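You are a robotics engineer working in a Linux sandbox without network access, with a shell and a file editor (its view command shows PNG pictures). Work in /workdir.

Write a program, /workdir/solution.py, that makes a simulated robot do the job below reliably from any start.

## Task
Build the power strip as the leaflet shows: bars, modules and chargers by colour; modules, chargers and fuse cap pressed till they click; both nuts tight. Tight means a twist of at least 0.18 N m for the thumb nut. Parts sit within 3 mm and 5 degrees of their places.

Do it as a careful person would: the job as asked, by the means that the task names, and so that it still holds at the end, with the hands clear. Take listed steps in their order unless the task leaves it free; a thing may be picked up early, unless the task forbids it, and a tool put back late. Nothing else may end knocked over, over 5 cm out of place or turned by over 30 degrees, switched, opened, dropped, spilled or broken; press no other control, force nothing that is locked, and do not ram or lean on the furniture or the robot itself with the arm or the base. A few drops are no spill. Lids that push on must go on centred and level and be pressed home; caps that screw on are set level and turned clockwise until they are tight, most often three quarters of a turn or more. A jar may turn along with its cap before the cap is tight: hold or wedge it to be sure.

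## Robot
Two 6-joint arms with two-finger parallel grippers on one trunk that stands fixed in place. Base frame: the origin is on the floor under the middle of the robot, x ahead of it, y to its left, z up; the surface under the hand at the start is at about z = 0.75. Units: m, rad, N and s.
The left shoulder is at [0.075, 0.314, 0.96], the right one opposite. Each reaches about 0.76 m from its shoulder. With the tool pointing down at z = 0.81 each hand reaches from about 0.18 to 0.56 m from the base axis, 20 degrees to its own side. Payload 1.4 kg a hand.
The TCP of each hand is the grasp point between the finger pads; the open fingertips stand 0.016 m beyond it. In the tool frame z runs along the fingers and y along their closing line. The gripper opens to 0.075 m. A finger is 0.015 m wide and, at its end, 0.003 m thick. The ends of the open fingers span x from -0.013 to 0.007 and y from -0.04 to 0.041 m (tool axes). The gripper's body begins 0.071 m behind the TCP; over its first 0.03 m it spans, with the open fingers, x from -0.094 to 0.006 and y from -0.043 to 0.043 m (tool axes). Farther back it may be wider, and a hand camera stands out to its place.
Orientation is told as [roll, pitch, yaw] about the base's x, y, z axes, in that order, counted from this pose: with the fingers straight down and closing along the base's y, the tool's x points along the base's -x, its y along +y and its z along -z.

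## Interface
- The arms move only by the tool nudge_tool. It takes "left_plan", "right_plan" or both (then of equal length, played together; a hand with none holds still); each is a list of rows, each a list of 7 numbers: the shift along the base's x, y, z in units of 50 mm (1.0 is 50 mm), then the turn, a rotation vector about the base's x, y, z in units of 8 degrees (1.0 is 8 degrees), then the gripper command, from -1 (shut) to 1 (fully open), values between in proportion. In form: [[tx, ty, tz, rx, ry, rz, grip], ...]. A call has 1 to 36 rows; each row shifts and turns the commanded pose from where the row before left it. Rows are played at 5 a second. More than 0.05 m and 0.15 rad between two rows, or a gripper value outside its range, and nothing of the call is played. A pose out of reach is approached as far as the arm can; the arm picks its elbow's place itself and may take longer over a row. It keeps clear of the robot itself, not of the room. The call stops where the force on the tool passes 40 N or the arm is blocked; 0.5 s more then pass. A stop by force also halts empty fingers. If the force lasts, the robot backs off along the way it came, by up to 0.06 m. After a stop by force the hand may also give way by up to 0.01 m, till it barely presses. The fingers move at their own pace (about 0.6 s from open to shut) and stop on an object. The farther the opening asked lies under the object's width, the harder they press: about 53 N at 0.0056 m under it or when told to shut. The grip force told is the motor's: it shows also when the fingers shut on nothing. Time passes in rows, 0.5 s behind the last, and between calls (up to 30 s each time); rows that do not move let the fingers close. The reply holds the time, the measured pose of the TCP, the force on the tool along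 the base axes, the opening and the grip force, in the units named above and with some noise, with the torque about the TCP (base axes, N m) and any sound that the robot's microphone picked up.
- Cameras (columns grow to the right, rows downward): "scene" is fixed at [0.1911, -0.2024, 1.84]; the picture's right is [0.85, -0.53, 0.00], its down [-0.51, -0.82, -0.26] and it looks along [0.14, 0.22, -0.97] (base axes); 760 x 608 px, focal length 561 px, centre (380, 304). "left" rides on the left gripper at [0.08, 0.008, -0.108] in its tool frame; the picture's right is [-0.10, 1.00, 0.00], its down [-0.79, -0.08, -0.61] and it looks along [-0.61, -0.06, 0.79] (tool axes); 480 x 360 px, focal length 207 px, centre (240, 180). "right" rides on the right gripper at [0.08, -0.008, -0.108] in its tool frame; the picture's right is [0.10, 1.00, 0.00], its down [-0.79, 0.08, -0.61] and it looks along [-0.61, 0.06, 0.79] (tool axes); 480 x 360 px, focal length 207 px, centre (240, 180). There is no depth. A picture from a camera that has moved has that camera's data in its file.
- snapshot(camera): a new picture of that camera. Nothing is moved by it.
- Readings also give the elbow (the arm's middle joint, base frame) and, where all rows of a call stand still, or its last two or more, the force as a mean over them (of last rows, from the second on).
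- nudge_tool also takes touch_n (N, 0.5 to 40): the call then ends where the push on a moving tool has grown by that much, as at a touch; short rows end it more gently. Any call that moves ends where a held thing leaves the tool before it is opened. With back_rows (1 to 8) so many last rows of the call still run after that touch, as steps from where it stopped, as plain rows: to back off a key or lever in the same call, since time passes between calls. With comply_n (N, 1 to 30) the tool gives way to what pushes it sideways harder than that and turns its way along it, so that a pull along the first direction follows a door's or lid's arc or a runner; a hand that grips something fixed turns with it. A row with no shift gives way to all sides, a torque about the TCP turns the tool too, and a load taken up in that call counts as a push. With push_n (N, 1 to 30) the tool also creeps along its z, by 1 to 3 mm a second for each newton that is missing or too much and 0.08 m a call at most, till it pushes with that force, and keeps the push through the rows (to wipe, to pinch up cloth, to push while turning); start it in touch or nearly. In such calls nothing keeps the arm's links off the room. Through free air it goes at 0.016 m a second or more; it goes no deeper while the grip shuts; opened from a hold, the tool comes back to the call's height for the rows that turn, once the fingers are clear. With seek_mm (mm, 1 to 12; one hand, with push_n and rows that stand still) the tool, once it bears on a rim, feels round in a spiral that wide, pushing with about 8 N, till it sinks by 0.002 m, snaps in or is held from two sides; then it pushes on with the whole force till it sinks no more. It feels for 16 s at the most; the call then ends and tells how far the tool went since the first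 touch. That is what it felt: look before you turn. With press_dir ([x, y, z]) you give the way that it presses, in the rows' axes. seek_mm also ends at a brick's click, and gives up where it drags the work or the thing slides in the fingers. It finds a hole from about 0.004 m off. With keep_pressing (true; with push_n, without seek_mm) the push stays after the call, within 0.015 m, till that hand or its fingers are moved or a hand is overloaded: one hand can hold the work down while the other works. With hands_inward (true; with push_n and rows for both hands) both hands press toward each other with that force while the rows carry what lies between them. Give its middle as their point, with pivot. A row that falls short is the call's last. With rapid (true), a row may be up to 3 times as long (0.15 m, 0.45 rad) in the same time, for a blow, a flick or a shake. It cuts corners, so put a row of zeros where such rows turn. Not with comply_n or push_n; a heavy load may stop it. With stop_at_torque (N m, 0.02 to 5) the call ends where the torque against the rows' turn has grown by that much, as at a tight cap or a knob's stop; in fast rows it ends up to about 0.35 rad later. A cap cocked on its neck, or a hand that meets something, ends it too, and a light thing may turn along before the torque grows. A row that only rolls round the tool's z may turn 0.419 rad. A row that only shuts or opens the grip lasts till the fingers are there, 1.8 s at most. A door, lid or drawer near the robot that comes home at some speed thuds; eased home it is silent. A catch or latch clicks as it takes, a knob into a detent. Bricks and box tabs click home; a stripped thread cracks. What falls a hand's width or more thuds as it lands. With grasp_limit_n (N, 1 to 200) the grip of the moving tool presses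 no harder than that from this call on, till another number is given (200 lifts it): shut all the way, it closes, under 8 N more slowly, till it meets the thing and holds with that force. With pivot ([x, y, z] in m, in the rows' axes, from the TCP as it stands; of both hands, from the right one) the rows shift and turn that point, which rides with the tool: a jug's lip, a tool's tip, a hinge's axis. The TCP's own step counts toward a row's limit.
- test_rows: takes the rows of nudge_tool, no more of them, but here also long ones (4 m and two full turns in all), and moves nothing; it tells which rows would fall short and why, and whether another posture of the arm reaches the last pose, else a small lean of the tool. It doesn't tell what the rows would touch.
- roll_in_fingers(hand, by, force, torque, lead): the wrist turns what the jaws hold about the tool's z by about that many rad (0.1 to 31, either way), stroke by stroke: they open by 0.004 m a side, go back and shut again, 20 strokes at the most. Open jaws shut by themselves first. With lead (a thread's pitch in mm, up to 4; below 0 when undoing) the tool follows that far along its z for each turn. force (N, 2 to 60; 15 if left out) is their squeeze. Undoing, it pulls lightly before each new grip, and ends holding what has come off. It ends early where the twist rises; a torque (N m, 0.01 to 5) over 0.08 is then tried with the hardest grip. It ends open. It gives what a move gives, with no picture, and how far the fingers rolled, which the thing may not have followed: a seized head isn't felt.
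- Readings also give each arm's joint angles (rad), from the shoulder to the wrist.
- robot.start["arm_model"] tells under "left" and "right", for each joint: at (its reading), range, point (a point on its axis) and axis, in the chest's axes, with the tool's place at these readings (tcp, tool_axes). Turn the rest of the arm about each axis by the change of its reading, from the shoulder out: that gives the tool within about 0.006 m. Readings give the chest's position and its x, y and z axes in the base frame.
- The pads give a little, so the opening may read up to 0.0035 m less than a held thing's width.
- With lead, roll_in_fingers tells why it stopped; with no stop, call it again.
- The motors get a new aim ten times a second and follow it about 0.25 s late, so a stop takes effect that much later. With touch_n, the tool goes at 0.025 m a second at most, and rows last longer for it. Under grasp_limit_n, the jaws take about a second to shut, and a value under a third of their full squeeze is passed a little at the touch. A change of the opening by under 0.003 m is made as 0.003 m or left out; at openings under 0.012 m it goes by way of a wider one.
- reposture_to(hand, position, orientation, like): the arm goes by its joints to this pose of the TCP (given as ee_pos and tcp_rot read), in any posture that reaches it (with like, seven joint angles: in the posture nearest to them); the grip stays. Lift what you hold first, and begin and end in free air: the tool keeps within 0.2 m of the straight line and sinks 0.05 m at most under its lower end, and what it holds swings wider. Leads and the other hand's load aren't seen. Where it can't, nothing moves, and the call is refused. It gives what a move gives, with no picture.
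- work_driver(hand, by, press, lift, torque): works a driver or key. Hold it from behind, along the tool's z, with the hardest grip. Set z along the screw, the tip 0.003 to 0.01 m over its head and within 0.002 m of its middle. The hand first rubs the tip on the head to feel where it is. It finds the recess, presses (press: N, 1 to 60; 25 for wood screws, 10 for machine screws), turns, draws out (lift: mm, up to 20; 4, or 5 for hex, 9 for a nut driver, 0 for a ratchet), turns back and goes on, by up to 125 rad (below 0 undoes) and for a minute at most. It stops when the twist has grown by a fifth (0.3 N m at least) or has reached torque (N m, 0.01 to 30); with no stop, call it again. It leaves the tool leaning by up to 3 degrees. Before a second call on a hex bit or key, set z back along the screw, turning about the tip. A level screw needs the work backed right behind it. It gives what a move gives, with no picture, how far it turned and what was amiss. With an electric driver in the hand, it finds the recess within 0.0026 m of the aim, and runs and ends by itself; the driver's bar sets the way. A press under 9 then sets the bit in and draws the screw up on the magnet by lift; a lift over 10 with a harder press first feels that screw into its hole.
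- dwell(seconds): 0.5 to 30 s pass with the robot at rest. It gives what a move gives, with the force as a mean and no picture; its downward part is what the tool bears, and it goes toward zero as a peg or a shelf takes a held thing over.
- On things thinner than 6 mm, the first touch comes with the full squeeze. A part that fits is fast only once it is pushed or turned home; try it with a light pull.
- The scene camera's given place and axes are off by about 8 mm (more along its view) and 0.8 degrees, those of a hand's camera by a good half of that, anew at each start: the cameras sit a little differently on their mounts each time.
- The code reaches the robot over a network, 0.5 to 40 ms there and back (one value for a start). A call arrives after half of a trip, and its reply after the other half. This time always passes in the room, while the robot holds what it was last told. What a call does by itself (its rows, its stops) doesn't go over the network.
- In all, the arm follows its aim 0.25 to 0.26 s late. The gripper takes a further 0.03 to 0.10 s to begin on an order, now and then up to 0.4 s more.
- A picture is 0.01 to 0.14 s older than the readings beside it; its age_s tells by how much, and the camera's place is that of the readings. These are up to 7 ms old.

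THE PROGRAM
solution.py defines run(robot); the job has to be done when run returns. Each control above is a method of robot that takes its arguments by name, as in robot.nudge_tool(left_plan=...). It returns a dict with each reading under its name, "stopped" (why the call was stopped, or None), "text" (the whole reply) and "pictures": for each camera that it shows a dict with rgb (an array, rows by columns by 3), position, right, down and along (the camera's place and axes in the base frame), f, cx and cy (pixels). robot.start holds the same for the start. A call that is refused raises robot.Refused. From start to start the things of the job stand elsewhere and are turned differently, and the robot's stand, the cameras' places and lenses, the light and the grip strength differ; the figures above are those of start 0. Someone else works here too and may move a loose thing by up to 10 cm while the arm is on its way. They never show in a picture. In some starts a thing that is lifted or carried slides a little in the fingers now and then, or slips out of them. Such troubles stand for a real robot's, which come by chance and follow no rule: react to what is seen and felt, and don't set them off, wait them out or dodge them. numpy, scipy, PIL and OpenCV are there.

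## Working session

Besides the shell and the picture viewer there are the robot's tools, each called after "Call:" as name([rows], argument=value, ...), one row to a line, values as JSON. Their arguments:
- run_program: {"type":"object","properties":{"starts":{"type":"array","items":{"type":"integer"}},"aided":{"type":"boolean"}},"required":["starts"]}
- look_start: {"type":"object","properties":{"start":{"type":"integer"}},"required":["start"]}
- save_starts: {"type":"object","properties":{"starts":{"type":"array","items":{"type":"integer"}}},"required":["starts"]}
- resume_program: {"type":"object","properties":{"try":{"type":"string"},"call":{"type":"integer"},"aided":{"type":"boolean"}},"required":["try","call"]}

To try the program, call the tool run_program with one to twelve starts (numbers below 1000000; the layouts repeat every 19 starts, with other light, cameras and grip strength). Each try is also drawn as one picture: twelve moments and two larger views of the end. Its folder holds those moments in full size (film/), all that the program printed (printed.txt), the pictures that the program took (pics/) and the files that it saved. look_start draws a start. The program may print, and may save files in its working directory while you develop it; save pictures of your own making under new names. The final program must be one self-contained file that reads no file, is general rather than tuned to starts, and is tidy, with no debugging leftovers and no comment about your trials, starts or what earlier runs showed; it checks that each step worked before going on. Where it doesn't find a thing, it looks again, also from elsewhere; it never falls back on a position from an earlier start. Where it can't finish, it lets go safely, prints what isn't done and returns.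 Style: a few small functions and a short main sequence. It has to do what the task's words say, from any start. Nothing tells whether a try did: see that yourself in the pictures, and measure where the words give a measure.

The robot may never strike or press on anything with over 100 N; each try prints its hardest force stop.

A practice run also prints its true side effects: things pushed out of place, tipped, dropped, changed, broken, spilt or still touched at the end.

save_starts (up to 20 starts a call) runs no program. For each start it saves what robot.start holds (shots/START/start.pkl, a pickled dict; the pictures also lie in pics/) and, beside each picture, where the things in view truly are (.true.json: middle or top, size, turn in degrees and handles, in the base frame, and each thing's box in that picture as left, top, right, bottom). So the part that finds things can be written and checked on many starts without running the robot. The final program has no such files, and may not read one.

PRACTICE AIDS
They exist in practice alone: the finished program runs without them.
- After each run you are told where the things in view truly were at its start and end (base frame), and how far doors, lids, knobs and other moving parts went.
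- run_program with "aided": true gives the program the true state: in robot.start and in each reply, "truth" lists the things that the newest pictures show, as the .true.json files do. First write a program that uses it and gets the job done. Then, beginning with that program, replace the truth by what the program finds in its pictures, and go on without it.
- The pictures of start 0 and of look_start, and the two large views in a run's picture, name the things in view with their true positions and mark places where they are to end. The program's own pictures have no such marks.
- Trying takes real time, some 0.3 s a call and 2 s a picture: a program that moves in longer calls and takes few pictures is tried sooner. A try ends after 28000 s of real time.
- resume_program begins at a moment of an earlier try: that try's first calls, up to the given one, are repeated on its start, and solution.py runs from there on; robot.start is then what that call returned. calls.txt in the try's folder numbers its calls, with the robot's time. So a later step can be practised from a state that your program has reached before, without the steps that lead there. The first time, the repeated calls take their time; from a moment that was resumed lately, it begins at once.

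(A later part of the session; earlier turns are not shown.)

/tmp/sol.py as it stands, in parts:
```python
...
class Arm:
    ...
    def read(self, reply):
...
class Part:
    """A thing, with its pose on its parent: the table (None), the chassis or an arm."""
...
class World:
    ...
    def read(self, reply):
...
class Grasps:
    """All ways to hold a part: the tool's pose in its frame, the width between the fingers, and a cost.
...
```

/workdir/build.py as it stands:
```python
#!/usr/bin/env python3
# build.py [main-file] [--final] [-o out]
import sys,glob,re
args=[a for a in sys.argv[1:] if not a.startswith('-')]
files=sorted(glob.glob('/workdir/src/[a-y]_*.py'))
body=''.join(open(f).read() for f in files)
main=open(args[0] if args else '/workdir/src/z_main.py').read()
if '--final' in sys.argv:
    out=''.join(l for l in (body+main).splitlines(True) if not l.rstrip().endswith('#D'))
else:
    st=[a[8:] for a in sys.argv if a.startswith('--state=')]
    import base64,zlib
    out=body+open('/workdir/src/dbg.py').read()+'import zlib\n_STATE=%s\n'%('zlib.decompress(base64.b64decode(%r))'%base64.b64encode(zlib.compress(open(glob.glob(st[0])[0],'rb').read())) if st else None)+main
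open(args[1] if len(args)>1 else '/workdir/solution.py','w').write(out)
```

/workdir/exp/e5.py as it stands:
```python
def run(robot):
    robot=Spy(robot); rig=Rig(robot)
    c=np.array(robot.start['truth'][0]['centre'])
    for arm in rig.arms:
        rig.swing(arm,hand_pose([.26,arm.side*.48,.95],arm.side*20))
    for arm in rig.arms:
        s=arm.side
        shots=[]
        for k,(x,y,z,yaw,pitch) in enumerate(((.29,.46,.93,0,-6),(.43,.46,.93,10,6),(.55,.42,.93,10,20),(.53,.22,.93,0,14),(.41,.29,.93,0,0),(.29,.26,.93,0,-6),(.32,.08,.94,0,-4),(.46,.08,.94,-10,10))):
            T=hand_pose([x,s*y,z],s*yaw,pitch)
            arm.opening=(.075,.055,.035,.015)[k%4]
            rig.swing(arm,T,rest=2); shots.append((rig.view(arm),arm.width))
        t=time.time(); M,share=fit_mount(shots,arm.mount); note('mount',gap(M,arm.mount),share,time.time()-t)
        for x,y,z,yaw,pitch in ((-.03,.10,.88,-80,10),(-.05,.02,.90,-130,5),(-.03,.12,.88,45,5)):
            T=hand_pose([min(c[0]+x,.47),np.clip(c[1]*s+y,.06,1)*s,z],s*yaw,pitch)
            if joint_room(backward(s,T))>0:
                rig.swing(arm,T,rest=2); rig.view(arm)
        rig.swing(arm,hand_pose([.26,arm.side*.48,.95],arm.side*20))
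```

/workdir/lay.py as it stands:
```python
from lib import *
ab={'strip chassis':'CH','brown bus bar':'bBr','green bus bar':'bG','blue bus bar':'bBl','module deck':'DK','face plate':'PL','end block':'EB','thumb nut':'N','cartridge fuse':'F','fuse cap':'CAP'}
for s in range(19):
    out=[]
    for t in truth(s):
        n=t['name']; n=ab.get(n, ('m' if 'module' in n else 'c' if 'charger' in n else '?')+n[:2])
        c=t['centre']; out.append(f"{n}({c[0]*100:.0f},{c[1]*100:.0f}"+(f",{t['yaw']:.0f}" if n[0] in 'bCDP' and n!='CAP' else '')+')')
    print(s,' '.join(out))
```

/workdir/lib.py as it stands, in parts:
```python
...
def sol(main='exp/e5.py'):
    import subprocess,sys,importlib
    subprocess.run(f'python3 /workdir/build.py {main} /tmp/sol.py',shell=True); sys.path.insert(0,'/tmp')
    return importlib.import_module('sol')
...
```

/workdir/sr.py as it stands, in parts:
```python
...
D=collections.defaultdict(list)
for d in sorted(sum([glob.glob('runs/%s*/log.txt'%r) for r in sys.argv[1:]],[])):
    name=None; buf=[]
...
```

```bash
cd /workdir && export OMP_NUM_THREADS=1 && grep -E "^way (deck|.* bar|face)" runs/034_*/log.txt | cut -c6-100; ls runs/034_start81; cat t18.py | head -40; ./st 034_start81 'install blue bar' 16 '^see|shot|route|KEEP' 220
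```

```text
034_start77/log.txt:way brown bar 14.7525 [(0, 9019, 3)] 4 2
034_start77/log.txt:way green bar 19.2463 [(0, 9059, 3)] 4 2
034_start77/log.txt:way blue bar 13.5856 [(0, 3364, 3)] 4 2
034_start77/log.txt:way deck 12.2842 [(1, 414, 1)] 1 2
034_start77/log.txt:way face plate 5.7259 [(1, 42, 2)] 2 2
034_start79/log.txt:way brown bar 3.2095 [(0, 1930, 3)] 4 2
034_start79/log.txt:way green bar 19.55 [(0, 2970, 1)] 1 2
034_start79/log.txt:way green bar 6.4048 [(1, 176, 3)] 4 2
034_start79/log.txt:way blue bar 3.7129 [(0, 1930, 3)] 4 3
034_start79/log.txt:way deck 4.6582 [(1, 138, 1)] 1 2
034_start81/log.txt:way brown bar 20.3475 [(0, 3403, 3)] 4 2
034_start81/log.txt:way green bar 28.5422 [(0, 6953, 3)] 4 2
034_start81/log.txt:way blue bar 16.0487 [(0, 3366, 3)] 4 2
034_start81/log.txt:way blue bar 20.8238 [(0, 3366, 3)] 4 2
034_start83/log.txt:way brown bar 3.1942 [(0, 1930, 1)] 4 2
034_start83/log.txt:way green bar 8.8653 [(0, 2632, 1)] 1 2
034_start83/log.txt:way green bar 8.9416 [(0, 2281, 1)] 1 2
034_start83/log.txt:way green bar 12.4635 [(0, 3331, 1)] 1 2
034_start83/log.txt:way green bar 12.5151 [(0, 2980, 1)] 1 2
034_start83/log.txt:way green bar 13.8483 [(0, 2632, 1)] 1 2
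034_start83/log.txt:way green bar 12.5992 [(0, 3337, 1)] 1 2
034_start85/log.txt:way brown bar 8.7885 [(0, 1947, 3)] 4 2
034_start85/log.txt:way green bar 13.4366 [(0, 9017, 3)] 4 2
034_start85/log.txt:way blue bar 4.4672 [(0, 1932, 3)] 4 2
034_start85/log.txt:way deck 10.775 [(1, 413, 1)] 1 2
034_start85/log.txt:way face plate 3.6841 [(0, 47, 2)] 2 2
034_start86/log.txt:way brown bar 7.8162 [(0, 1553, 1)] 4 2
034_start86/log.txt:way green bar 15.5169 [(0, 9054, 3)] 4 2
034_start86/log.txt:way green bar 15.7783 [(0, 8497, 1)] 4 2
034_start87/log.txt:way brown bar 18.3921 [(0, 9083, 3)] 4 2
034_start87/log.txt:way green bar 12.0987 [(0, 1961, 3)] 4 2
034_start87/log.txt:way blue bar 5.5527 [(0, 1934, 3)] 4 2
034_start87/log.txt:way deck 8.4923 [(1, 97, 1)] 1 2
034_start87/log.txt:way face plate 3.6006 [(1, 34, 2)] 2 2
034_start90/log.txt:way brown bar 3.6718 [(0, 1932, 3)] 4 2
034_start90/log.txt:way green bar 12.421 [(0, 9005, 3)] 4 2
034_start90/log.txt:way blue bar 4.7912 [(0, 1933, 3)] 4 2
034_start90/log.txt:way deck 3.7397 [(1, 137, 1)] 1 2
034_start90/log.txt:way face plate 3.2127 [(1, 32, 2)] 2 2
034_start92/log.txt:way brown bar 8.5337 [(0, 1554, 1)] 4 2
034_start92/log.txt:way green bar 12.6595 [(0, 9017, 3)] 4 2
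034_start92/log.txt:way blue bar 4.3731 [(0, 1932, 3)] 4 3
034_start92/log.txt:way deck 10.7876 [(1, 413, 1)] 1 2
034_start92/log.txt:way face plate 3.7155 [(0, 47, 2)] 2 2
034_start93/log.txt:way brown bar 3.2515 [(0, 1931, 3)] 4 2
034_start93/log.txt:way green bar 5.2786 [(0, 1933, 3)] 4 2
034_start93/log.txt:way blue bar 4.0835 [(0, 1932, 3)] 4 2
034_start93/log.txt:way deck 3.3086 [(1, 136, 1)] 1 2
034_start93/log.txt:way face plate 3.14 [(1, 32, 2)] 2 2
calls.txt
film
film.png
log.txt
pics
printed.txt
shots.pkl
solution.py
state_116_over_green_bar.pkl
state_153_green_bar.pkl
state_162_trouble.pkl
state_178_over_blue_bar.pkl
state_224_blue_bar.pkl
state_224_trouble.pkl
state_48_stock.pkl
state_68_over_brown_bar.pkl
state_99_brown_bar.pkl
from t11 import *
import glob,sys
WAY=[]
S.note=lambda *a:WAY.append(a)
FITS.update(deck=(28,),module=(33,),block=(33,),plate=(53,),nut=(57,),fuse=(52,),cap=(61,),charger=(61,))
def stops_for(w,part,spots):
    if part.long: return []
    rests=[r for r in usual_rests(part) if part.kind!='charger' or r[2,2]<.5]
    T=np.array([pose([*s,0])@turned(Z,y)@r for s in spots for y in range(0,90 if part.kind=='module' else 360,15) for r in rests])
    return list(T[Relief(w,[part]).room(T,part.shape.points[::3],4)>-MM])
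def cw(*a):
    try: return cheapest_way(*a)
    except Trouble: return None
def desc(arm,h):
    return 'lean%d roll%d q6=%d'%(np.arccos(-h[2,2])/DEG,np.arcsin(h[2,1])/DEG,arm.joints_for(h)[5]/DEG)
def one(f):
    out=[]
    w,views,tr=pickle.load(open(f,'rb')); ch=w.parts[0]; out.append('L%d'%(int(f[-6:-4])%19))
    for p in w.parts: p.shape=SHAPES[p.name]
    fh=[p for p in w.parts if p.name=='fuse holder']
    if fh: w.put(w.add('fuse'),None,fh[0].where()@shifted(z=3),doubt(1,1))
    spots=[p.where()[:2,3] for p in w.parts if p.kind in('module','block')]
    order=["brown bar", "green bar", "blue bar", "deck", *[c + " module" for c in BAYS], "end block", "end block", "face plate",'thumb nut','thumb nut','fuse','fuse cap']+[c+' charger' for c in (CHARGERS if ch.where()[1,0]<0 else CHARGERS[::-1])]
    for i,name in enumerate(order):
        ps=sorted([p for p in w.parts if p.name==name and p.parent is None],key=lambda p:-p.where()[1,3])
        if not ps: out.append('  missing '+name); continue
        part=ps[0]; end=0
        if part.kind in('block','nut'): end=np.sign(ch.where()[1,0])*(1 if order[i-1]!=name else -1)
        Se=seats(part,end); t=time.time(); G=Grasps(part); goals=[ch.where()@s for s in Se]
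        st=stops_for(w,part,spots+[part.where()[:2,3]]) if part.kind!='fuse' else []
        if part.kind=='bar' and abs(part.where()[2,2])<.5:
            G=Grasps(part,[a*np.sign(part.where()[1,0]) for a in (40,80)]); goals=[pose((.33,0,.9))@turned(Z,heading(part.where()[:3,0]))@turned(X,45)]
        WAY.clear(); way=cw(w,part,G,goals,st); cost=way and WAY[0][2]
        if way:
            pl=[part.where(),*goals,*st]; at=0; s=''
            for a,g,e in WAY[0][3]:
                arm=w.arms[a]; s+=' | %s w%d %s %s -> %s'%(arm.name[0],G.widths[g]*1e3,(G.held[g]@PAD)[:3,3]*1e3,desc(arm,pl[at]@(G.held if at else G.taken)[g]),desc(arm,pl[e]@G.held[g])); at=e
            if cost>10 or (part.long and cost>5.5): out.append('  %s %.1f %s (%.0fs)'%(name,cost,s,time.time()-t))
        else: h=part.where()@G.taken; ok=np.isfinite([reach_costs(a,h,.015) for a in w.arms]).any(0); R=Relief(w,[part]); out.append('  NONE %s %s reach %d bulk %s'%(name,part.where()[:3,3]*1e3,ok.sum(),R.room(h[ok],BULK_POINTS,7).max()*1e3 if ok.any() else 0))
        part.parent,part.local=ch,Se[0]
===== install blue bar
way blue bar 16.0487 [(0, 3366, 3)] 4 2
#154 219.4 r 14 at [261.4 -479. 948.8] lag [-4.7 0.1 2.2] F [1.6 -0.6 -0.6] w 14.8
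#155 222.0 l 10 at [608.8 188.6 821.3] lag [-1.1 -0.2 -4.4] F [-0.1 0.3 0.3] w 27.7
#157 223.6 l 4 at [607.1 191.7 795. ] lag [0.9 1.4 -5.1] F [-0.9 -0.6 -0.1] w 16.7
 miss [-2.1 -1.6 0.9 -0. 0.1 -0.2]
#158 224.5 l 2 at [608.9 193. 792.4] lag [0.5 0.6 -0.1] F [0.7 0.6 0.1] w 16.7
 miss [-0.2 -0.3 -1.7 -0.1 0.2 0.1]
#160 225.9 l 3 at [611.6 193.5 770.2] lag [0.1 -0. -4. ] F [1.3 -0.4 1.4] w 17.1
 miss [-0.2 0.1 0.3 -0.5 0.2 -0.4]
 TRUE blue bar est [616.6 108.2 760.9] 92.7 true {[0.613, 0.11, 0.761], 'yaw': -87.0, 'tilt': 0}
#162 227.7 l 2 {G: 6} at [611.3 195.1 769.5] lag [0.5 -0.4 -3.6] F [-0.9 0.4 1.1] w 10.3
TROUBLE blue bar the fingers did not close on it
#163 228.8 l 2 {G: 200} at [613.1 195.2 770.1] lag [-1.2 -0.5 -4.2] F [-2.1 -0.3 0.7] w 25.5
#164 230.3 l 5 at [607.4 194.5 815.2] lag [2.2 -1.7 5. ] F [-3.1 -1.1 -0.9] w 25.5
way blue bar 20.8238 [(0, 3366, 3)] 4 2
```

```bash
cd /workdir && export OMP_NUM_THREADS=1 && ./st 034_start86 'install green bar' 24 '^see (left|right) (b|r|c|d|f|t|e|w|grey|green m)|route|KEEP' 220; grep -h "TRUE .* bar" runs/034_*/log.txt | sed -E "s/'size': \[[^]]*\], //; s/, 'foot_top_z': \[[^]]*\]//; s/'centre': //; s/ +/ /g" | awk '{print}' | grep -E "est \[6[0-9][0-9].* 7[56][0-9]\.[0-9]?\s*\]" | cut -c1-130
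```

```text
===== install green bar
way green bar 15.5169 [(0, 9054, 3)] 4 2
#100 171.9 r 20 at [262.2 -477.1 948.2] lag [-2.6 -0.3 0.3] F [1.6 -0.1 -0.3] w 15.0
#101 174.3 l 9 at [663.3 271.2 817.4] lag [-0.6 -1.4 -2.6] F [-1.3 0.6 -0.1] w 28.2
#102 shot 50 left
see left green bar 467 0.68 False [-1.3 1.1 -0.4 -0.1 0.1 0.1]
#103 175.6 l 3 at [666.1 270.4 796.2] lag [1.6 -2.4 -1.5] F [-2.2 0.4 -0.1] w 17.2
 miss [-1.3 1.7 0.8 0. -0.1 0.2]
#104 176.6 l 2 at [668. 268.1 796.4] lag [-1.4 -1.8 -2.8] F [3.7 0.1 0.3] w 17.2
 miss [0.7 -0.5 1.1 -0.1 0.1 -0. ]
#105 shot 51 left
see left green bar 461 0.67 False [-0.4 -1.1 0.3 0.2 -0.1 -0. ]
#106 177.7 l 2 at [666.9 269. 795.2] lag [-0.1 -0.1 -1.2] F [0.1 0.6 -0.2] w 17.2
 miss [-0.6 0.3 -0. 0.2 0.1 -0. ]
#107 178.8 l 3 at [673.1 267.8 775.9] lag [1.1 -2.7 -0.7] F [-4.5 0.2 1.3] w 17.2
 miss [-2.1 0.4 -1.9 -0. 0.5 0.1]
#108 179.8 l 2 at [676.8 267.5 778.2] lag [1.6 -1. 2.2] F [1.1 -0.3 0.1] w 17.2
 miss [1.5 0.1 0.4 0.1 -0.3 0.1]
#109 180.7 l 2 at [672.7 267.2 774.9] lag [1.5 -1.5 4.9] F [0.7 -0.4 0.2] w 17.2
 miss [-2.5 -0.2 -2.8 -0.2 0.3 0. ]
#110 181.6 l 2 at [676.6 267.4 779.5] lag [-0.4 0.3 -1.6] F [-4. 0.2 -0.2] w 17.2
 miss [1.3 -0. 1.8 0.1 -0.1 0.1]
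#111 shot 52 left
see left green bar 398 0.65 False [-0.6 -0. -0. -0.1 -0.1 -0. ]
 TRUE brown bar est [646.9 167.2 760.5] 93.2 true {[0.646, 0.162, 0.761], 'yaw': -87.0, 'tilt': 0}
 TRUE green bar est [679.8 169.1 761. ] 93.1 true {[0.679, 0.164, 0.761], 'yaw': -87.0, 'tilt': 0}
 TRUE blue bar est [613.9 165.9 761. ] 93.2 true {[0.613, 0.16, 0.761], 'yaw': -87.0, 'tilt': 0}
 TRUE green bar est [610.5 214.2 751.7] 93.5 true {[0.61, 0.211, 0.751], 'yaw': -87.0, 'tilt': 90}
 TRUE brown bar est [650.4 109.3 760.6] 92.8 true {[0.646, 0.112, 0.761], 'yaw': -87.0, 'tilt': 0}
 TRUE green bar est [682.8 110.6 761.2] 92.4 true {[0.679, 0.114, 0.761], 'yaw': -87.0, 'tilt': 0}
 TRUE blue bar est [616.6 108.2 760.9] 92.7 true {[0.613, 0.11, 0.761], 'yaw': -87.0, 'tilt': 0}
 TRUE blue bar est [616.5 108.3 761. ] 92.7 true {[0.613, 0.11, 0.761], 'yaw': -87.0, 'tilt': 0}
 TRUE green bar est [639.3 207.7 761. ] 92.6 true {[0.636, 0.21, 0.761], 'yaw': -87.0, 'tilt': 0}
 TRUE green bar est [678.5 266.9 760.4] 80.6 true {[0.678, 0.267, 0.759], 'yaw': -99.0, 'tilt': 0}
 TRUE brown bar est [680.8 113.5 759.2] 92.0 true {[0.68, 0.112, 0.759], 'yaw': -88.0, 'tilt': 0}
 TRUE green bar est [628.7 166.3 761. ] 100.1 true {[0.629, 0.165, 0.761], 'yaw': -80.0, 'tilt': 0}
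 TRUE brown bar est [600.5 261.1 760.7] 92.7 true {[0.596, 0.262, 0.761], 'yaw': -87.0, 'tilt': 0}
 TRUE green bar est [633.5 263.1 761.2] 92.7 true {[0.629, 0.264, 0.761], 'yaw': -87.0, 'tilt': 0}
```

```bash
cd /workdir && export OMP_NUM_THREADS=1 && grep -A8 "^#111 " runs/034_start86/log.txt | cut -c1-200; python3 sh.py 034_start86 50 51 52 53 -s 2 -c 60,40,420,330 -k 2 -n; python3 lay.py | cut -c1-210
```

```text
#111 shot 52 left
see left green bar 398 0.65 False [-0.6 -0.  -0.  -0.1 -0.1 -0. ]
  TRUE green bar est [678.5 266.9 760.4] 80.6 true {'centre': [0.678, 0.267, 0.759], 'size': [0.289, 0.003, 0.018], 'yaw': -99.0, 'tilt': 0, 'foot_top_z': [0.75, 0.768]}
#112 183.2 l 2 {'grasp_limit_n': 6} at [680.4 267.2 783.4] lag [0. 0. 0.] F [ 0.6 -0.1  0.2] w 0.0 stopped in row 2 (left hand): the held thing left the tool; the commanded pose is now the measured on
TROUBLE green bar the fingers did not close on it
KEEP 112 trouble RSS 515 cpu 76
#113 184.4 l 2 {'grasp_limit_n': 200} at [680.7 267.2 784. ] lag [-0.3 -0.7 -0.6] F [ 0.  -0.3 -0.2] w 5.9
#114 185.9 l 5  at [661.1 269.7 822.8] lag [0.3 0.5 3.7] F [ 1.5 -0.3 -0.7] w 5.9
way green bar 15.7783 [(0, 8497, 1)] 4 2
0 CH(39,12,-87) bBr(58,30,-89) bG(53,31,-87) bBl(46,31,-87) DK(52,-8,-87) PL(28,11,-86) EB(28,-13) EB(31,-35) mfu(31,49) mla(32,39) mwh(22,50) mre(40,38) mbl(25,42) mus(32,57) N(26,-28) N(29,-23)
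1 CH(54,-3,-87) bBr(65,16,-87) bG(68,16,-87) bBl(61,16,-87) DK(67,-19,-91) PL(40,-3,-84) EB(42,-28) EB(66,-44) mfu(44,31) mla(48,24) mwh(45,37) mre(55,25) mbl(38,21) mus(53,39) N(57,-32) N(46,-52)
2 CH(39,-3,-87) bBr(50,16,-87) bG(53,16,-87) bBl(46,16,-87) DK(54,-20,-94) PL(25,-8,-82) EB(36,-26) EB(33,-45) F(40,31) mfu(25,27) mla(31,27) mwh(23,37) mre(40,23) mbl(25,18) mus(41,47) N(30,-37)
3 CH(44,2,-87) bBr(55,21,-87) bG(61,21,-87) bBl(51,21,-87) DK(57,-18,-87) PL(30,1,-85) EB(32,-41) EB(48,-29) mfu(37,39) mla(37,27) mwh(28,40) mre(44,29) mbl(30,26) mus(45,50) N(35,-25) N(34,-30)
4 CH(38,12,-88) bBr(50,31,-87) bG(53,31,-87) bBl(46,31,-87) DK(56,-4,-86) PL(28,11,-84) EB(26,-12) EB(32,-20) F(40,46) mfu(32,44) mla(32,37) mwh(22,55) mre(40,37) mbl(25,39) mus(47,63) N(44,-17)
5 CH(54,-8,-87) bBr(65,11,-87) bG(68,11,-87) bBl(61,11,-87) DK(67,-25,-88) PL(42,-8,-87) EB(40,-36) EB(40,-43) F(55,26) mfu(50,29) mla(47,18) mwh(40,28) mre(55,16) mbl(40,19) mus(40,36) N(66,-52)
6 CH(44,2,-87) bBr(55,21,-87) bG(61,21,-89) bBl(51,21,-87) DK(56,-14,-83) PL(32,2,-87) EB(45,-48) EB(30,-22) F(45,36) mfu(36,34) mla(39,26) mwh(34,43) mre(45,28) mbl(29,27) mus(31,51) N(53,-38)
7 CH(33,6,95) bBr(45,26,-87) bG(51,27,-84) bBl(41,26,-87) DK(47,-13,-90) PL(20,6,-84) EB(41,-40) EB(33,-44) F(35,41) mfu(28,43) mla(29,34) mre(35,30) mus(42,46) N(38,-22) CAP(28,52) cwh(26,-41)
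8 CH(43,-9,-88) bBr(55,11,-87) bG(58,11,-87) bBl(51,11,-87) DK(57,-28,-87) PL(33,-12,-87) EB(34,-37) EB(34,-49) mfu(46,34) mla(37,17) mwh(31,25) mre(44,19) mbl(31,12) mus(26,36) N(66,-35) N(50,-55)
9 CH(48,4,-87) bBr(60,21,-87) bG(64,21,-87) bBl(56,21,-87) DK(62,-19,-91) PL(37,2,-87) EB(38,-22) EB(37,-40) F(50,36) mfu(39,36) mla(42,29) mwh(44,43) mre(50,31) mbl(36,27) mus(57,50) N(54,-28)
10 CH(49,12,-87) bBr(60,31,-87) bG(68,27,-99) bBl(56,31,-87) DK(62,-8,-90) PL(37,11,-86) EB(39,-13) EB(39,-35) F(50,46) mfu(44,49) mla(41,40) mwh(34,46) mre(51,40) mbl(34,38) mus(33,59) N(46,-11)
11 CH(49,-3,-87) bBr(68,11,-88) bG(63,16,-80) bBl(56,16,-87) DK(62,-27,-84) PL(35,-3,-84) EB(37,-29) EB(42,-55) F(50,31) mfu(44,33) mla(40,23) mwh(34,32) mre(49,21) mbl(34,21) mus(50,44) N(53,-32)
12 CH(38,-2,-86) bBr(50,16,-87) bG(55,17,-88) bBl(46,16,-87) DK(53,-27,-79) PL(26,-4,-82) EB(30,-27) EB(41,-51) F(40,31) mfu(34,31) mla(32,23) mwh(23,32) mre(40,23) mbl(25,22) mus(28,41) N(30,-34)
13 CH(39,-3,-87) bBr(50,16,-87) bG(58,12,-95) bBl(46,16,-87) DK(51,-23,-89) PL(28,-3,-88) EB(27,-35) EB(33,-43) F(40,31) mfu(32,34) mla(32,24) mwh(22,30) mre(40,22) mbl(25,22) mus(25,40) N(43,-39)
14 CH(44,-8,-87) bBr(55,11,-87) bG(60,9,-95) bBl(51,11,-87) DK(58,-28,-89) PL(31,-13,-86) EB(33,-42) EB(32,-55) mfu(31,23) mla(38,21) mwh(29,32) mre(45,18) mbl(30,12) mus(42,34) N(52,-56) N(43,-55)
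15 CH(38,4,-85) bBr(50,21,-87) bG(54,21,-94) bBl(46,21,-87) DK(52,-15,-93) PL(27,2,-87) EB(29,-28) EB(29,-40) F(40,36) mfu(33,35) mla(34,28) mwh(24,35) mre(41,30) mbl(25,25) mus(42,44) N(41,-45)
16 CH(48,5,-87) bBr(60,26,-87) bG(63,26,-87) bBl(56,26,-87) DK(62,-13,-87) PL(37,6,-87) EB(37,-32) EB(37,-17) F(50,41) mfu(40,39) mla(43,30) mwh(32,41) mre(50,32) mbl(32,34) mus(41,49) N(62,-38)
17 CH(39,-8,-87) bBr(50,11,-87) bG(56,8,-94) bBl(46,11,-87) DK(52,-29,-87) PL(25,-9,-84) EB(28,-41) EB(28,-54) mfu(44,31) mla(33,18) mwh(22,31) mre(40,18) mbl(25,19) mus(25,38) N(72,-22) N(45,-56)
18 CH(54,-3,-87) bBr(65,16,-87) bG(71,19,-82) bBl(61,16,-87) DK(66,-23,-93) PL(41,-7,-86) EB(40,-33) EB(41,-46) F(55,31) mfu(51,36) mla(40,24) mwh(37,32) mre(54,22) mbl(38,17) mus(52,46) N(57,-33)
```

View /workdir/v/a.png

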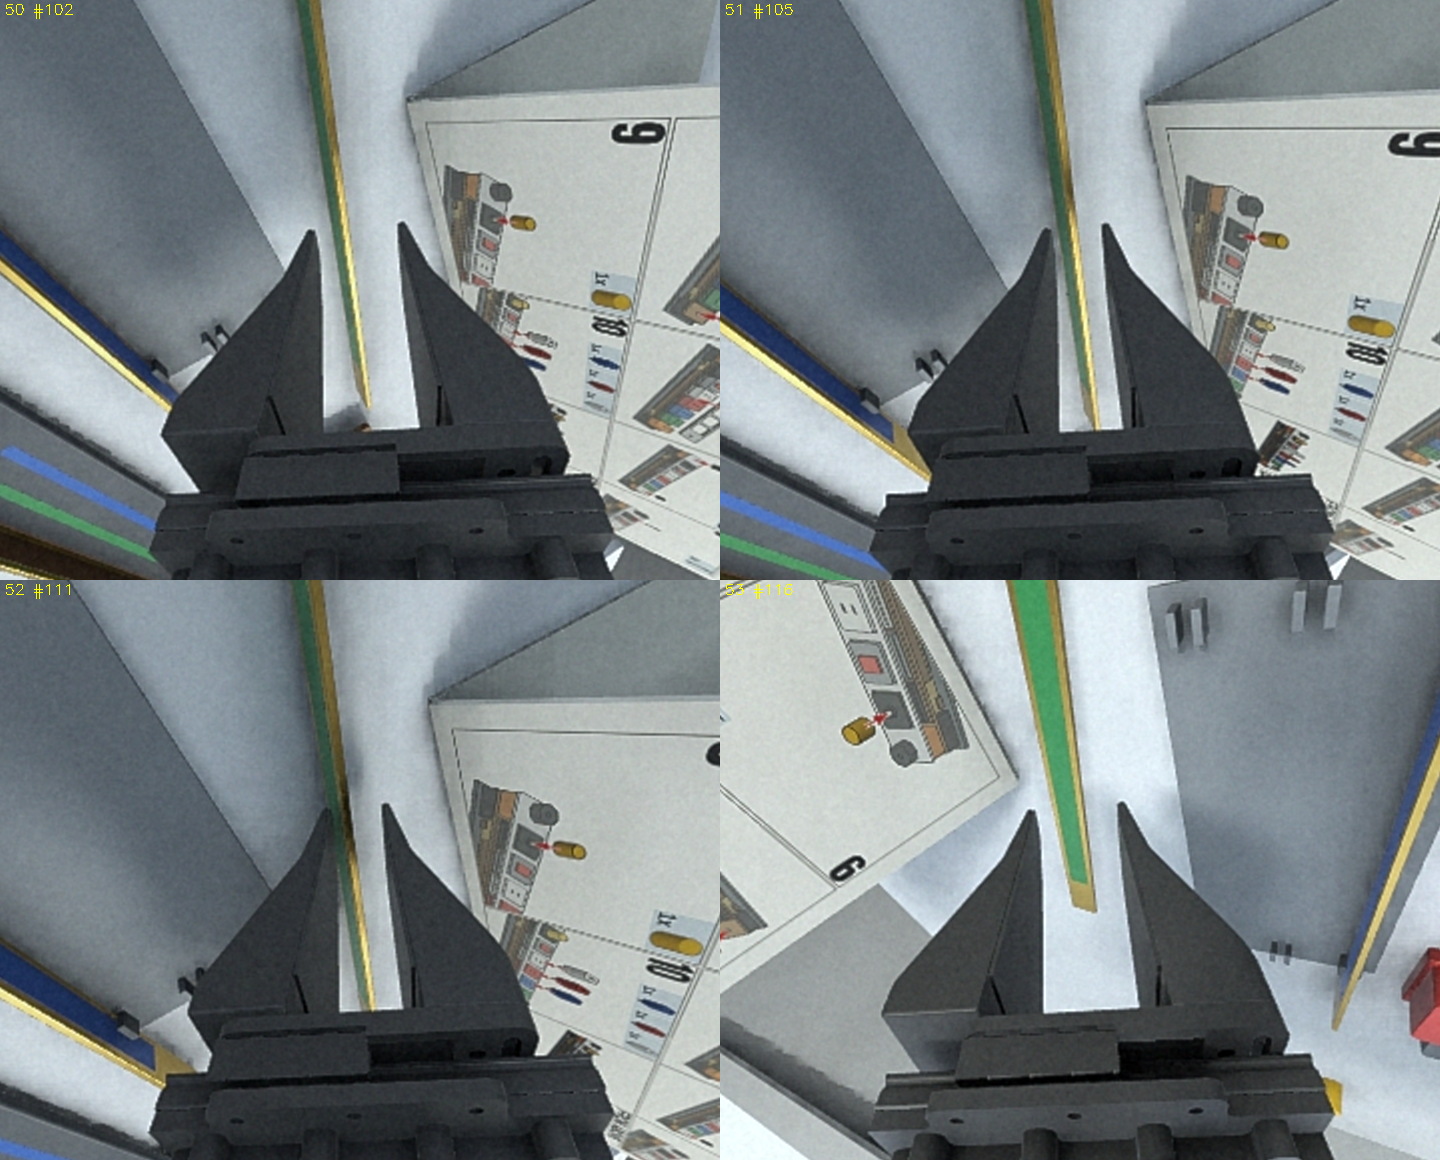

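```bash
cd /workdir && export OMP_NUM_THREADS=1 && cat > t33.py <<'E'
from lib import *
import sys,re,glob
S=sol(); S.note=lambda *a:None
G={k:S.Grasps(S.Part(n)) for k,n in (('bar','green bar'),('deck','deck'))}
for f in sorted(glob.glob('runs/%s*/log.txt'%sys.argv[1])):
    log=open(f).read()
    for m in re.finditer(r'^way (\w+ bar|deck) ([\d.]+) \[\((\d), (\d+), \d+\)\] (\d)',log,re.M):
        kind=m.group(1).split()[-1]
        if float(m.group(2))<5.3 or (kind=='bar' and m.group(5)=='1'): continue
        g=G[kind].taken[int(m.group(4))]; p=(g@S.PAD)[:3,3]*1e3
        rest=log[m.end():]; rest=rest[:re.search(r'^(PLACED|TROUBLE).*',rest,re.M).end()]
        ws=re.findall(r"grasp_limit_n': (\d+)\} at \[\s*(\S+)\s+\S+\s+([\d.]+).* w ([\d.]+)",rest)
        ih=re.search(r'in hand (.*\])',rest)
        print(f[14:16],m.group(1),'P',p.round(),'roll',round(np.arcsin(g[2,1])/S.DEG),'pitch',round(np.arcsin(g[0 if kind=='bar' else 1,2])/S.DEG),[(a,d) for a,b,c,d in ws[:2]],ih and re.sub(' +',' ',ih.group(1)),'steps',rest.count('  off'),rest.split('\n')[-1][:40])
E
python3 t33.py 034; python3 t33.py 032
```

```text
77 brown bar P [ 0.  0. 10.] roll 15 pitch -28 [('6', '3.1'), ('200', '2.2')] [-1. 0. -1.8 0.6 0.8 0.5] steps 95 TROUBLE brown bar it does not go in
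77 green bar P [ 0.  0. 10.] roll 24 pitch -35 [('6', '4.2'), ('200', '2.0')] [ 0.5 0.1 0.6 0.5 -2.6 0.6] steps 23 PLACED green bar True [-1.3 -0.3  0.7 -1
77 blue bar P [80. -0.  3.] roll 6 pitch -28 [('6', '2.8'), ('200', '2.2')] [ 0.5 -0.7 0.5 0.2 0.3 0.3] steps 33 PLACED blue bar True [-0.1  0.1  0.   0.
77 deck P [ 0.  0. 14.] roll 0 pitch 35 [('15', '4.5'), ('200', '3.9')] [ 2.1 -0. 1. -0.1 0.1 -0.2] steps 6 PLACED deck True [ 0.5  0.1 -0.4  0.  -0
79 green bar P [-80.   0.   3.] roll 0 pitch 7 [('15', '2.5'), ('200', '2.5')] [-0.7 0.1 -1.3 -0. 0.2 -0.2] steps 9 PLACED green bar True [ 0.1 -0.3  0.1 -0
81 brown bar P [80.  0.  3.] roll 15 pitch -28 [('6', '3.8'), ('200', '2.3')] [ 0.6 0.3 0.6 0.1 1.9 -0.3] steps 7 PLACED brown bar True [ 0.6 -0.  -0.4  0
81 green bar P [80.  0.  7.] roll 24 pitch -35 [('6', '5.7'), ('200', '3.0')] [-0.9 0.1 0.3 3.6 1.7 -2.7] steps 9 PLACED green bar True [-0.9 -0.3  0.5  1
81 blue bar P [80.  0.  3.] roll 6 pitch -42 [('6', '10.3')] None steps 0 TROUBLE blue bar the fingers did not clo
81 blue bar P [80.  0.  3.] roll 6 pitch -42 [('6', '2.7'), ('200', '2.7')] [ 0.7 -0.5 -0.7 0. 0.1 0.2] steps 12 PLACED blue bar True [-0.9  0.  -0.4  2.
85 brown bar P [0. 0. 3.] roll 3 pitch -28 [('6', '2.9'), ('200', '2.2')] [-0.2 -0. 0.5 -0.3 -0.1 -0. ] steps 8 PLACED brown bar True [ 0.8 -0.1 -0.9  0
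85 green bar P [ 0.  0. 10.] roll 15 pitch -14 [('6', '2.5'), ('200', '2.5')] [-2.4 -0.2 -2.8 0.4 -0. 0.1] steps 21 PLACED green bar True [-0.8 -0.1  0.3 -0
85 deck P [ 0.  0. 14.] roll 0 pitch 28 [('15', '4.3'), ('200', '4.0')] [ 2.3 -0. 1.3 -0.3 -0.1 -0.1] steps 5 PLACED deck True [ 0.1  0.2 -0.7  0.   0
86 brown bar P [0. 0. 3.] roll -6 pitch 0 [('6', '2.9'), ('200', '2.2')] [-0.9 -0.2 1.5 -0.2 -0.1 0.1] steps 9 PLACED brown bar True [ 1.1 -0.  -0.3  1
86 green bar P [ 0.  0. 10.] roll 24 pitch 0 [('6', '0.0')] None steps 0 TROUBLE green bar the fingers did not cl
86 green bar P [ 0.  0. 10.] roll -24 pitch 14 [] None steps 0 TROUBLE green bar it is not where it was
87 brown bar P [ 0.  0. 10.] roll 30 pitch -21 [('6', '2.6'), ('200', '1.9')] [-0.8 0.3 -2.6 0.6 0.2 0.3] steps 21 PLACED brown bar True [ 1.   0.   1.  -0
87 green bar P [0. 0. 3.] roll 6 pitch -35 [('6', '2.9'), ('200', '2.2')] [-0.7 -0. -0. 0.3 -0.1 -0.2] steps 7 PLACED green bar True [ 0.2 -0.3  0.7  1
87 blue bar P [0. 0. 3.] roll 0 pitch -28 [('15', '2.6'), ('200', '2.6')] [-0.9 -0.1 0.6 0.1 0.6 0.2] steps 9 PLACED blue bar True [ 0.9  0.1  0.2  1.
87 deck P [0. 0. 2.] roll -9 pitch 9 [('15', '55.7'), ('200', '55.2')] [1.2 0.2 0.6 0.1 0.1 0.3] steps 6 PLACED deck True [-0.3 -0.4  0.6  0.4 -0
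90 green bar P [ 0.  0. 10.] roll 12 pitch -21 [('6', '2.9'), ('200', '2.1')] [-1.5 -0.4 -2.3 0.1 -1. 0.4] steps 14 PLACED green bar True [-1.7 -0.3  0.1  0
92 brown bar P [0. 0. 3.] roll -6 pitch 7 [('6', '3.0'), ('200', '2.2')] [ 0.8 0.1 -0.6 -0.1 3.1 0.2] steps 8 PLACED brown bar True [ 2.6 -0.1 -0.6  0
92 green bar P [ 0.  0. 10.] roll 15 pitch -14 [('6', '3.3'), ('200', '2.2')] [-1.1 -0.2 -2.2 0.3 -0.8 0.3] steps 13 PLACED green bar True [-0.1  0.1  0.9  2
92 deck P [ 0.  0. 14.] roll 0 pitch 28 [('15', '4.4'), ('200', '4.1')] [2.4 0.1 1.2 0. 0.1 0.1] steps 5 PLACED deck True [ 0.3 -0.5 -0.7  0.   0
58 brown bar P [ 0.  0. 10.] roll 15 pitch -35 [('6', '3.2'), ('200', '2.0')] [-0.5 -0.1 -0.4 0.2 -1.4 0.4] steps 9 PLACED brown bar True [-0.2  0.2 -2.1  0
58 green bar P [ 0.  0. 10.] roll 24 pitch -35 [('6', '4.6'), ('200', '2.0')] [ 0.6 0.7 -1.9 -0. 2.3 -1.2] steps 69 TROUBLE green bar it does not go in
75 brown bar P [ 0.  0. 10.] roll 15 pitch -35 [('6', '3.2'), ('200', '2.1')] [ 0. 0. -1.7 0.3 -0.9 0.4] steps 10 PLACED brown bar True [ 0.6 -0.5 -0.  -1
75 green bar P [ 0.  0. 10.] roll 27 pitch -35 [('6', '2.9'), ('200', '2.3')] [-0.6 0.2 0.9 0.1 -0.8 -0.9] steps 14 PLACED green bar True [-1.  -0.2  1.2 -0
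75 blue bar P [40.  0.  3.] roll -6 pitch -14 [('6', '2.9'), ('200', '2.3')] [-0.4 0.1 -0.5 -0. 4.3 0.4] steps 11 PLACED blue bar True [ 1.4 -0.5  2.2  0.
75 deck P [ 0.  0. 14.] roll 0 pitch 35 [('15', '4.4'), ('200', '4.0')] [ 2.2 0.1 1. -0.1 0.4 0.4] steps 6 PLACED deck True [ 1.2 -0.4 -0.6  0.4  0
```

```bash
cd /workdir && export OMP_NUM_THREADS=1 && sed -n '/over brown bar/,/install green bar/p' runs/034_start77/log.txt | grep -E "  off|PRESSED|TROUBLE|PLACED|TRUE brown" | sed -E 's/ +/ /g; s/\[ /[/g' | cut -c1-110 | awk 'NR<22 || NR>90'; cat tr.py
```

```text
 TRUE brown bar est [646.9 167.2 760.5] 93.2 true {'centre': [0.646, 0.162, 0.761], 'size': [0.289, 0.003, 0.0
 TRUE brown bar est [643.8 167.9 784.6] 92.9 true {'centre': [0.643, 0.163, 0.784], 'size': [0.289, 0.003, 0.0
 off 50.1 [-2.3 -2.6 32.6 -0.1 -0.5 -0. ] [0. -0.] False [-1.3 0.1 -0.5]
 off 33.6 [-4.9 -4.9 25.6 -0.4 0.4 0.1] [0. -0.] False [-0.5 0.7 0.7]
 off 27.3 [-5.2 -5.8 18.9 -0.3 0.2 0.1] [0. -0.] False [1.9 -1.2 -1. ]
 off 22.5 [-0.1 0.5 20.8 0.2 0.1 0. ] [0. 0.] False [0.9 0. -0.9]
 off 21.4 [2. 2.1 25.2 0.6 -0.4 -0.1] [0. 0.] False [-2.2 0.9 -0.8]
 off 27.2 [-0.4 -1.8 26.1 0.2 -0.1 -0.1] [0. 0.] False [-1.1 0.6 -1. ]
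 off 25.9 [0.3 -1.1 28.5 0.6 -0.2 -0.1] [-0. 0.] True [-1. 0.4 0.6]
 off 29.7 [-1.6 -3.4 25.7 0.3 -0.3 -0. ] [-0. 0.] False [0.2 -0.7 -1.3]
 off 26.0 [-2. -3.4 25.8 0.3 -0.1 -0.2] [-0. 0.] False [0.2 -0.3 -0.2]
 off 26.1 [-2.7 -2.3 25.1 0.4 -0.3 -0.1] [-0. 0.] False [0.3 -0.3 -0.2]
 off 29.3 [-5.6 -2.9 28.9 0.1 -0. 0.3] [0. -0.] True [-0.9 -0.4 -0.4]
 off 30.7 [-3.1 -2.6 25.2 0.1 0.1 -0.3] [0. -0.] False [-0.5 0. -0.7]
 off 28.6 [-3.3 -2.2 20.7 -0.3 0.4 0.2] [0. -0.] False [-0.4 1.5 -1.6]
 off 28.1 [0.9 1.5 26.4 0.1 -0.1 0. ] [0. -0.] False [3.2 -0.8 -0.3]
 off 30.2 [-0.1 -0.4 26.2 -0.1 -0.1 0.1] [0. -0.] False [-0.1 -0.1 -0.3]
 off 27.4 [-0.5 -1.5 20.5 -0.3 0.2 0. ] [0. -0.] False [-5.1 3.6 -1.1]
 off 21.0 [0.3 -0. 15.7 -0.1 0.1 -0. ] [0. -0.] False [-1.7 1.3 -0.9]
 off 15.8 [1. 0.9 15.4 0.3 -0.1 -0.1] [0. -0.] False [0.8 -0.8 0. ]
 off 19.3 [-0.7 -1.1 16.3 0.4 0.5 -0.1] [0. -0.] False [1.4 -1.6 0. ]
 off 13.3 [1. 0.5 11.5 -0.2 -0.5 0.2] [2.1 -0. ] False [-0.6 -0.5 0.6]
 off 11.6 [0.3 0.7 13.4 0.4 -1.3 -0.5] [-2.1 1.2] True [-0.7 -0.9 0.9]
 off 17.4 [0.9 0.8 15. 0.3 -1.2 -0.3] [-1.9 1.2] False [-0.5 -0.8 -0.6]
 off 17.8 [-2.4 -0.7 19.7 0.4 -0.2 0.9] [0.5 -1.6] True [-0.8 -0.2 0.5]
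 off 20.0 [-1.6 0.5 19.7 0.6 -0. 0.4] [0.5 -1.6] False [-0.6 -0.3 1.2]
 off 20.0 [-1.3 0.4 19.9 0.2 -0.1 0.2] [1.1 1.1] True [-0.3 0.9 1.7]
 off 20.2 [-0.4 3.8 19.4 0.5 0.1 0.4] [1.1 1.1] False [-2.1 0.8 0.5]
 off 33.0 [-4.5 2.3 32.3 0.6 -0.2 0.4] [-2.5 -0.2] True [-1.2 0.2 0.1]
TROUBLE brown bar it does not go in
 off 51.6 [-3. -0.5 29. -0.4 0.2 0.3] [0. -0.] False [0.3 0. -1.2]
 off 35.0 [1.3 -1.4 24.7 -0.3 0. -0.3] [0. -0.] False [1. 0. -0.2]
 off 24.4 [0.3 0.7 21. 0.1 -0. 0. ] [0. -0.] False [-0.7 0.6 0.5]
 off 21.6 [-0.1 -0.2 17.6 -0.1 -0.1 -0. ] [0. -0.] False [-0.5 0.2 0.3]
 off 17.7 [-0.1 -0.3 13.5 -0. 0.1 -0.1] [0. -0.] False [0.6 0. -0.3]
 off 13.0 [0.3 -0.3 9.7 -0.1 0.1 -0.2] [0. -0.] False [-1.2 0.2 -0.1]
 off 9.4 [0.4 0.2 5.4 0. 0. 0. ] [0. -0.] False [-1.2 1.2 -0.3]
 off 5.6 [0.8 1.1 3.2 0.3 -0.2 0.1] [0. -0.] False [-0.5 1.2 -0.5]
 off [0.3 1.6 0.9 0.4 0.1 0.2]
PRESSED False 5 [-0.3 2.4 0.8 1.4 -0.1 0. ]
PLACED brown bar True [-1.4 1.7 -3.8 0.9 -0.1 -0.1]
 TRUE brown bar est [520.7 -24.3 763.2] 93.2 true {'centre': [0.526, -0.028, 0.766], 'size': [0.289, 0.003, 0.
# tr.py RUN name idx...: estimate vs truth, relative to chassis
from lib import *
import sys
S=sol(); S.note=lambda *a:None
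run,name=sys.argv[1:3]; sh=shots(run)
for i in map(int,sys.argv[3:]):
    w,arm,v=world_of(S,sh[i],run); T={S._nm(t['name']):t for t in sh[i]['truth']}
    p=min([p for p in w.parts if p.name==name],key=lambda p:S.distance(p,arm.where()[:3,3])); ch=[p for p in w.parts if p.name=='chassis'][0]
    c=lambda p:S.apply(p.where(),(p.shape.low+p.shape.high)/2)*1e3
    e=lambda p:'%s y%.1f t%.1f'%(c(p),S.heading(p.where()[:3,0]),np.arccos(abs(p.where()[2,2]))/S.DEG)
    t=lambda n:'%s y%s t%s'%(np.array(T[n]['centre'])*1e3,T[n]['yaw'],T[n].get('tilt')) if n in T else None
    print(i,arm.name[0],'est',e(p),'true',t(name),'| ch',e(ch),t('chassis'))
```

```bash
cd /workdir && export OMP_NUM_THREADS=1 && sed -n '/over brown bar/,/install green bar/p' runs/034_start77/log.txt | grep -E "  off|shot.*left|see.*brown" | sed -E 's/ +/ /g; s/\[ /[/g' | awk '/shot/{s=$3} /see/{q=q" "$2":"$5":"$6":"substr($7,1,1)} /off/{print s,q,$2,$3,$4,$5,$6,$7,$8,$11; q=""}' | awk 'NR%3==1 || NR>94'; python3 tr.py 034_start77 'brown bar' 30 60 64 70 80 100 120 150 180 210 224 230 234 238 242
```

```text
28  left:500:0.85:F left:429:0.83:F left:275:0.88:F left:430:0.8:F left:500:0.76:F left:500:0.75:F left:325:0.76:F left:366:0.47:F left:500:0.87:F left:429:0.84:F left:274:0.88:F left:431:0.79:F left:500:0.77:F left:500:0.73:F left:325:0.76:F left:367:0.47:F left:236:0.92:F left:241:0.89:F left:253:0.92:F left:108:0.84:F left:77:0.56:F left:78:0.54:F right:81:0.88:T 50.1 [-2.3 -2.6 32.6 -0.1 -0.5 -0. -0.]
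34  left:78:0.76:T right:81:0.94:F 22.5 [-0.1 0.5 20.8 0.2 0.1 0. 0.]
40  left:72:0.61:F right:86:0.91:F 25.9 [0.3 -1.1 28.5 0.6 -0.2 -0.1] True
46  left:77:0.61:F right:85:0.94:F 26.1 [-2.7 -2.3 25.1 0.4 -0.3 -0.1] False
52  left:76:0.66:T right:77:0.94:T 28.6 [-3.3 -2.2 20.7 -0.3 0.4 0.2] False
58  left:79:0.7:F right:83:0.78:F 27.4 [-0.5 -1.5 20.5 -0.3 0.2 0. -0.]
64  left:78:0.61:T right:71:0.95:F 19.3 [-0.7 -1.1 16.3 0.4 0.5 -0.1] False
70  left:81:0.53:F right:83:0.95:F 16.4 [0.2 0.1 15.7 0.2 -0.2 -0.1] False
76  left:80:0.57:F right:83:0.95:F 15.4 [2. 0.9 14.7 0.7 -0.3 -0.2] False
82  left:76:0.61:T right:82:0.95:F 18.2 [-0.4 0.5 16.2 0.4 0.5 0.1] False
88  left:77:0.21:T right:83:0.93:F 16.9 [-0.4 0.2 17.6 0.1 -0.1 0. -0.1]
94  left:70:0.59:F right:82:0.95:F 19.1 [-2.8 0.2 17. 0.5 0.6 0.2] False
100  left:68:0.68:F right:83:0.91:F 19.3 [1.4 -0.4 17.8 0.1 0.1 0. -0.3]
106  left:60:0.76:F right:83:0.92:F 19.7 [0.9 -0.6 14.4 -0.4 -0. -0.2] True
112  left:62:0.79:T right:83:0.95:F 10.6 [2.1 2.4 9.6 0.2 -0.5 -0.1] False
118  left:65:0.58:F right:83:0.92:F 10.8 [0.9 0.4 9.9 0.2 -0.5 -0. 0.3]
124  left:64:0.83:F right:84:0.92:F 9.8 [0.5 -0.8 7.7 -0. -0.5 -0.4] False
130  left:67:0.77:T right:84:0.96:F 12.1 [2.1 1.9 9.5 0.2 -0.5 0.2] False
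136  left:58:0.77:F right:84:0.93:F 12.0 [-0.1 -1.1 9.2 0.1 -0.6 -0.2] False
142  left:59:0.63:F right:84:0.95:F 10.9 [0.7 0.5 9.6 0.4 -0.6 0.3] True
148  left:63:0.62:F right:84:0.88:F 12.6 [0.7 -0.2 10.7 0.1 -0.6 0.2] False
154  left:66:0.59:F right:86:0.88:F 12.8 [1. 0.3 12.3 0.5 -0.7 -0.2] True
160  left:60:0.63:F right:85:0.98:F 12.9 [1.8 1.6 9.1 0.3 -0.3 -0.1] False
166  left:67:0.9:T right:82:0.96:F 11.3 [1.3 1.9 5.7 0.2 -0.7 0. 0.6]
172  left:59:0.83:F right:84:0.94:F 6.0 [-0.1 -2.1 7.2 0.3 -0.8 -0.3] True
178  left:60:0.54:F right:84:0.94:F 10.5 [1.7 -0.1 9.1 0.4 -0.6 0. -1.1]
184  left:67:0.76:F right:83:0.74:F 15.5 [1.1 2.5 14.1 0.2 -0.7 -0. 1.3]
190  left:67:0.95:T right:84:0.67:F 11.9 [0.7 1.2 10.5 0.7 -0.5 -0.2] False
196  left:69:0.76:F right:84:0.87:F 15.1 [1.6 0.2 14.5 0.3 -1. 0.3] ]
202  left:68:0.82:F right:83:0.77:F 13.3 [1. 0.5 11.5 -0.2 -0.5 0.2] ]
208  left:60:0.76:F right:86:0.91:F 17.8 [-2.4 -0.7 19.7 0.4 -0.2 0.9] True
214  left:62:0.8:F right:85:0.96:F 20.2 [-0.4 3.8 19.4 0.5 0.1 0.4] False
216  left:62:0.83:T right:83:0.51:F 33.0 [-4.5 2.3 32.3 0.6 -0.2 0.4] True
221  left:69:0.59:F left:77:0.55:F left:78:0.51:F right:83:0.94:T 51.6 [-3. -0.5 29. -0.4 0.2 0.3] False
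223  left:64:0.75:T right:82:0.95:F 35.0 [1.3 -1.4 24.7 -0.3 0. -0.3] False
225  left:60:0.63:F right:83:0.91:F 24.4 [0.3 0.7 21. 0.1 -0. 0. -0.]
227  left:60:0.78:F right:83:0.96:F 21.6 [-0.1 -0.2 17.6 -0.1 -0.1 -0. -0.]
229  left:60:0.82:F right:83:0.97:F 17.7 [-0.1 -0.3 13.5 -0. 0.1 -0.1] False
231  left:60:0.73:F right:83:0.94:F 13.0 [0.3 -0.3 9.7 -0.1 0.1 -0.2] False
233  left:60:0.71:F right:84:0.94:F 9.4 [0.4 0.2 5.4 0. 0. 0. -0.]
235  left:59:0.83:F right:85:0.9:F 5.6 [0.8 1.1 3.2 0.3 -0.2 0.1] False
237  left:59:0.83:F right:84:0.9:F [0.3 1.6 0.9 0.4 0.1 0.2]  
30 l est [516.3 -23.1 799.5] y93.2 t0.5 true [516. -25. 800.] y-86.0 t1 | ch [538.  -24.2 785.4] y-86.8 t0.0 [538. -29. 784.] y-87.0 t0
60 l est [517.6 -24.9 787.4] y93.3 t0.3 true [519. -26. 787.] y-86.0 t3 | ch [538.1 -24.2 785.4] y-86.8 t0.0 [538. -29. 784.] y-87.0 t0
64 l est [520.1 -26.2 782.3] y93.1 t0.3 true [520. -27. 781.] y-86.0 t3 | ch [538.1 -24.2 785.4] y-86.8 t0.0 [538. -29. 784.] y-87.0 t0
70 l est [519.6 -24.6 782.6] y93.4 t0.2 true [521. -26. 782.] y-86.0 t5 | ch [538.  -24.2 785.4] y-86.8 t0.0 [538. -29. 784.] y-87.0 t0
80 l est [518.2 -25.9 783.3] y93.1 t0.2 true [519. -28. 783.] y-87.0 t3 | ch [538.1 -24.2 785.4] y-86.8 t0.0 [538. -29. 784.] y-87.0 t0
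100 l est [517.4 -26.1 786.4] y93.1 t0.2 true [519. -28. 784.] y-87.0 t5 | ch [538.  -24.2 785.4] y-86.8 t0.0 [538. -29. 784.] y-87.0 t0
120 l est [519.5 -26.2 776.8] y93.2 t0.5 true [520. -29. 776.] y-87.0 t5 | ch [538.  -24.2 785.4] y-86.8 t0.0 [538. -29. 784.] y-87.0 t0
150 l est [518.9 -26.  777.6] y93.5 t0.6 true [522. -28. 775.] y-86.0 t11 | ch [537.9 -24.2 785.4] y-86.8 t0.0 [538. -29. 784.] y-87.0 t0
180 l est [518.9 -27.2 776. ] y93.3 t0.8 true [521. -29. 776.] y-87.0 t15 | ch [538.  -24.4 785.4] y-86.8 t0.0 [538. -29. 784.] y-87.0 t0
210 l est [518.2 -23.1 786.6] y94.1 t0.4 true [523. -23. 785.] y-86.0 t22 | ch [538.  -24.3 785.4] y-86.8 t0.0 [538. -29. 784.] y-87.0 t0
224 r est [517.3 -21.7 798.2] y94.8 t1.5 true [522. -22. 796.] y-85.0 t22 | ch [537.9 -24.4 785.4] y-86.8 t0.0 [538. -29. 784.] y-87.0 t0
230 r est [519.  -25.2 784.7] y93.2 t0.1 true [523. -28. 783.] y-87.0 t21 | ch [537.9 -24.5 785.4] y-86.8 t0.0 [538. -29. 784.] y-87.0 t0
234 r est [518.7 -25.8 776.5] y93.0 t0.2 true [523. -28. 775.] y-87.0 t20 | ch [537.9 -24.5 785.4] y-86.8 t0.0 [538. -29. 784.] y-87.0 t0
238 r est [520.4 -26.2 769.9] y93.3 t0.3 true [524. -29. 769.] y-87.0 t20 | ch [537.9 -24.5 785.4] y-86.8 t0.0 [538. -29. 784.] y-87.0 t0
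242 r est [520.1 -24.8 765. ] y93.3 t1.1 true [526. -28. 766.] y-87.0 t40 | ch [538.  -24.6 785.4] y-86.8 t0.0 [538. -29. 784.] y-87.0 t0
```

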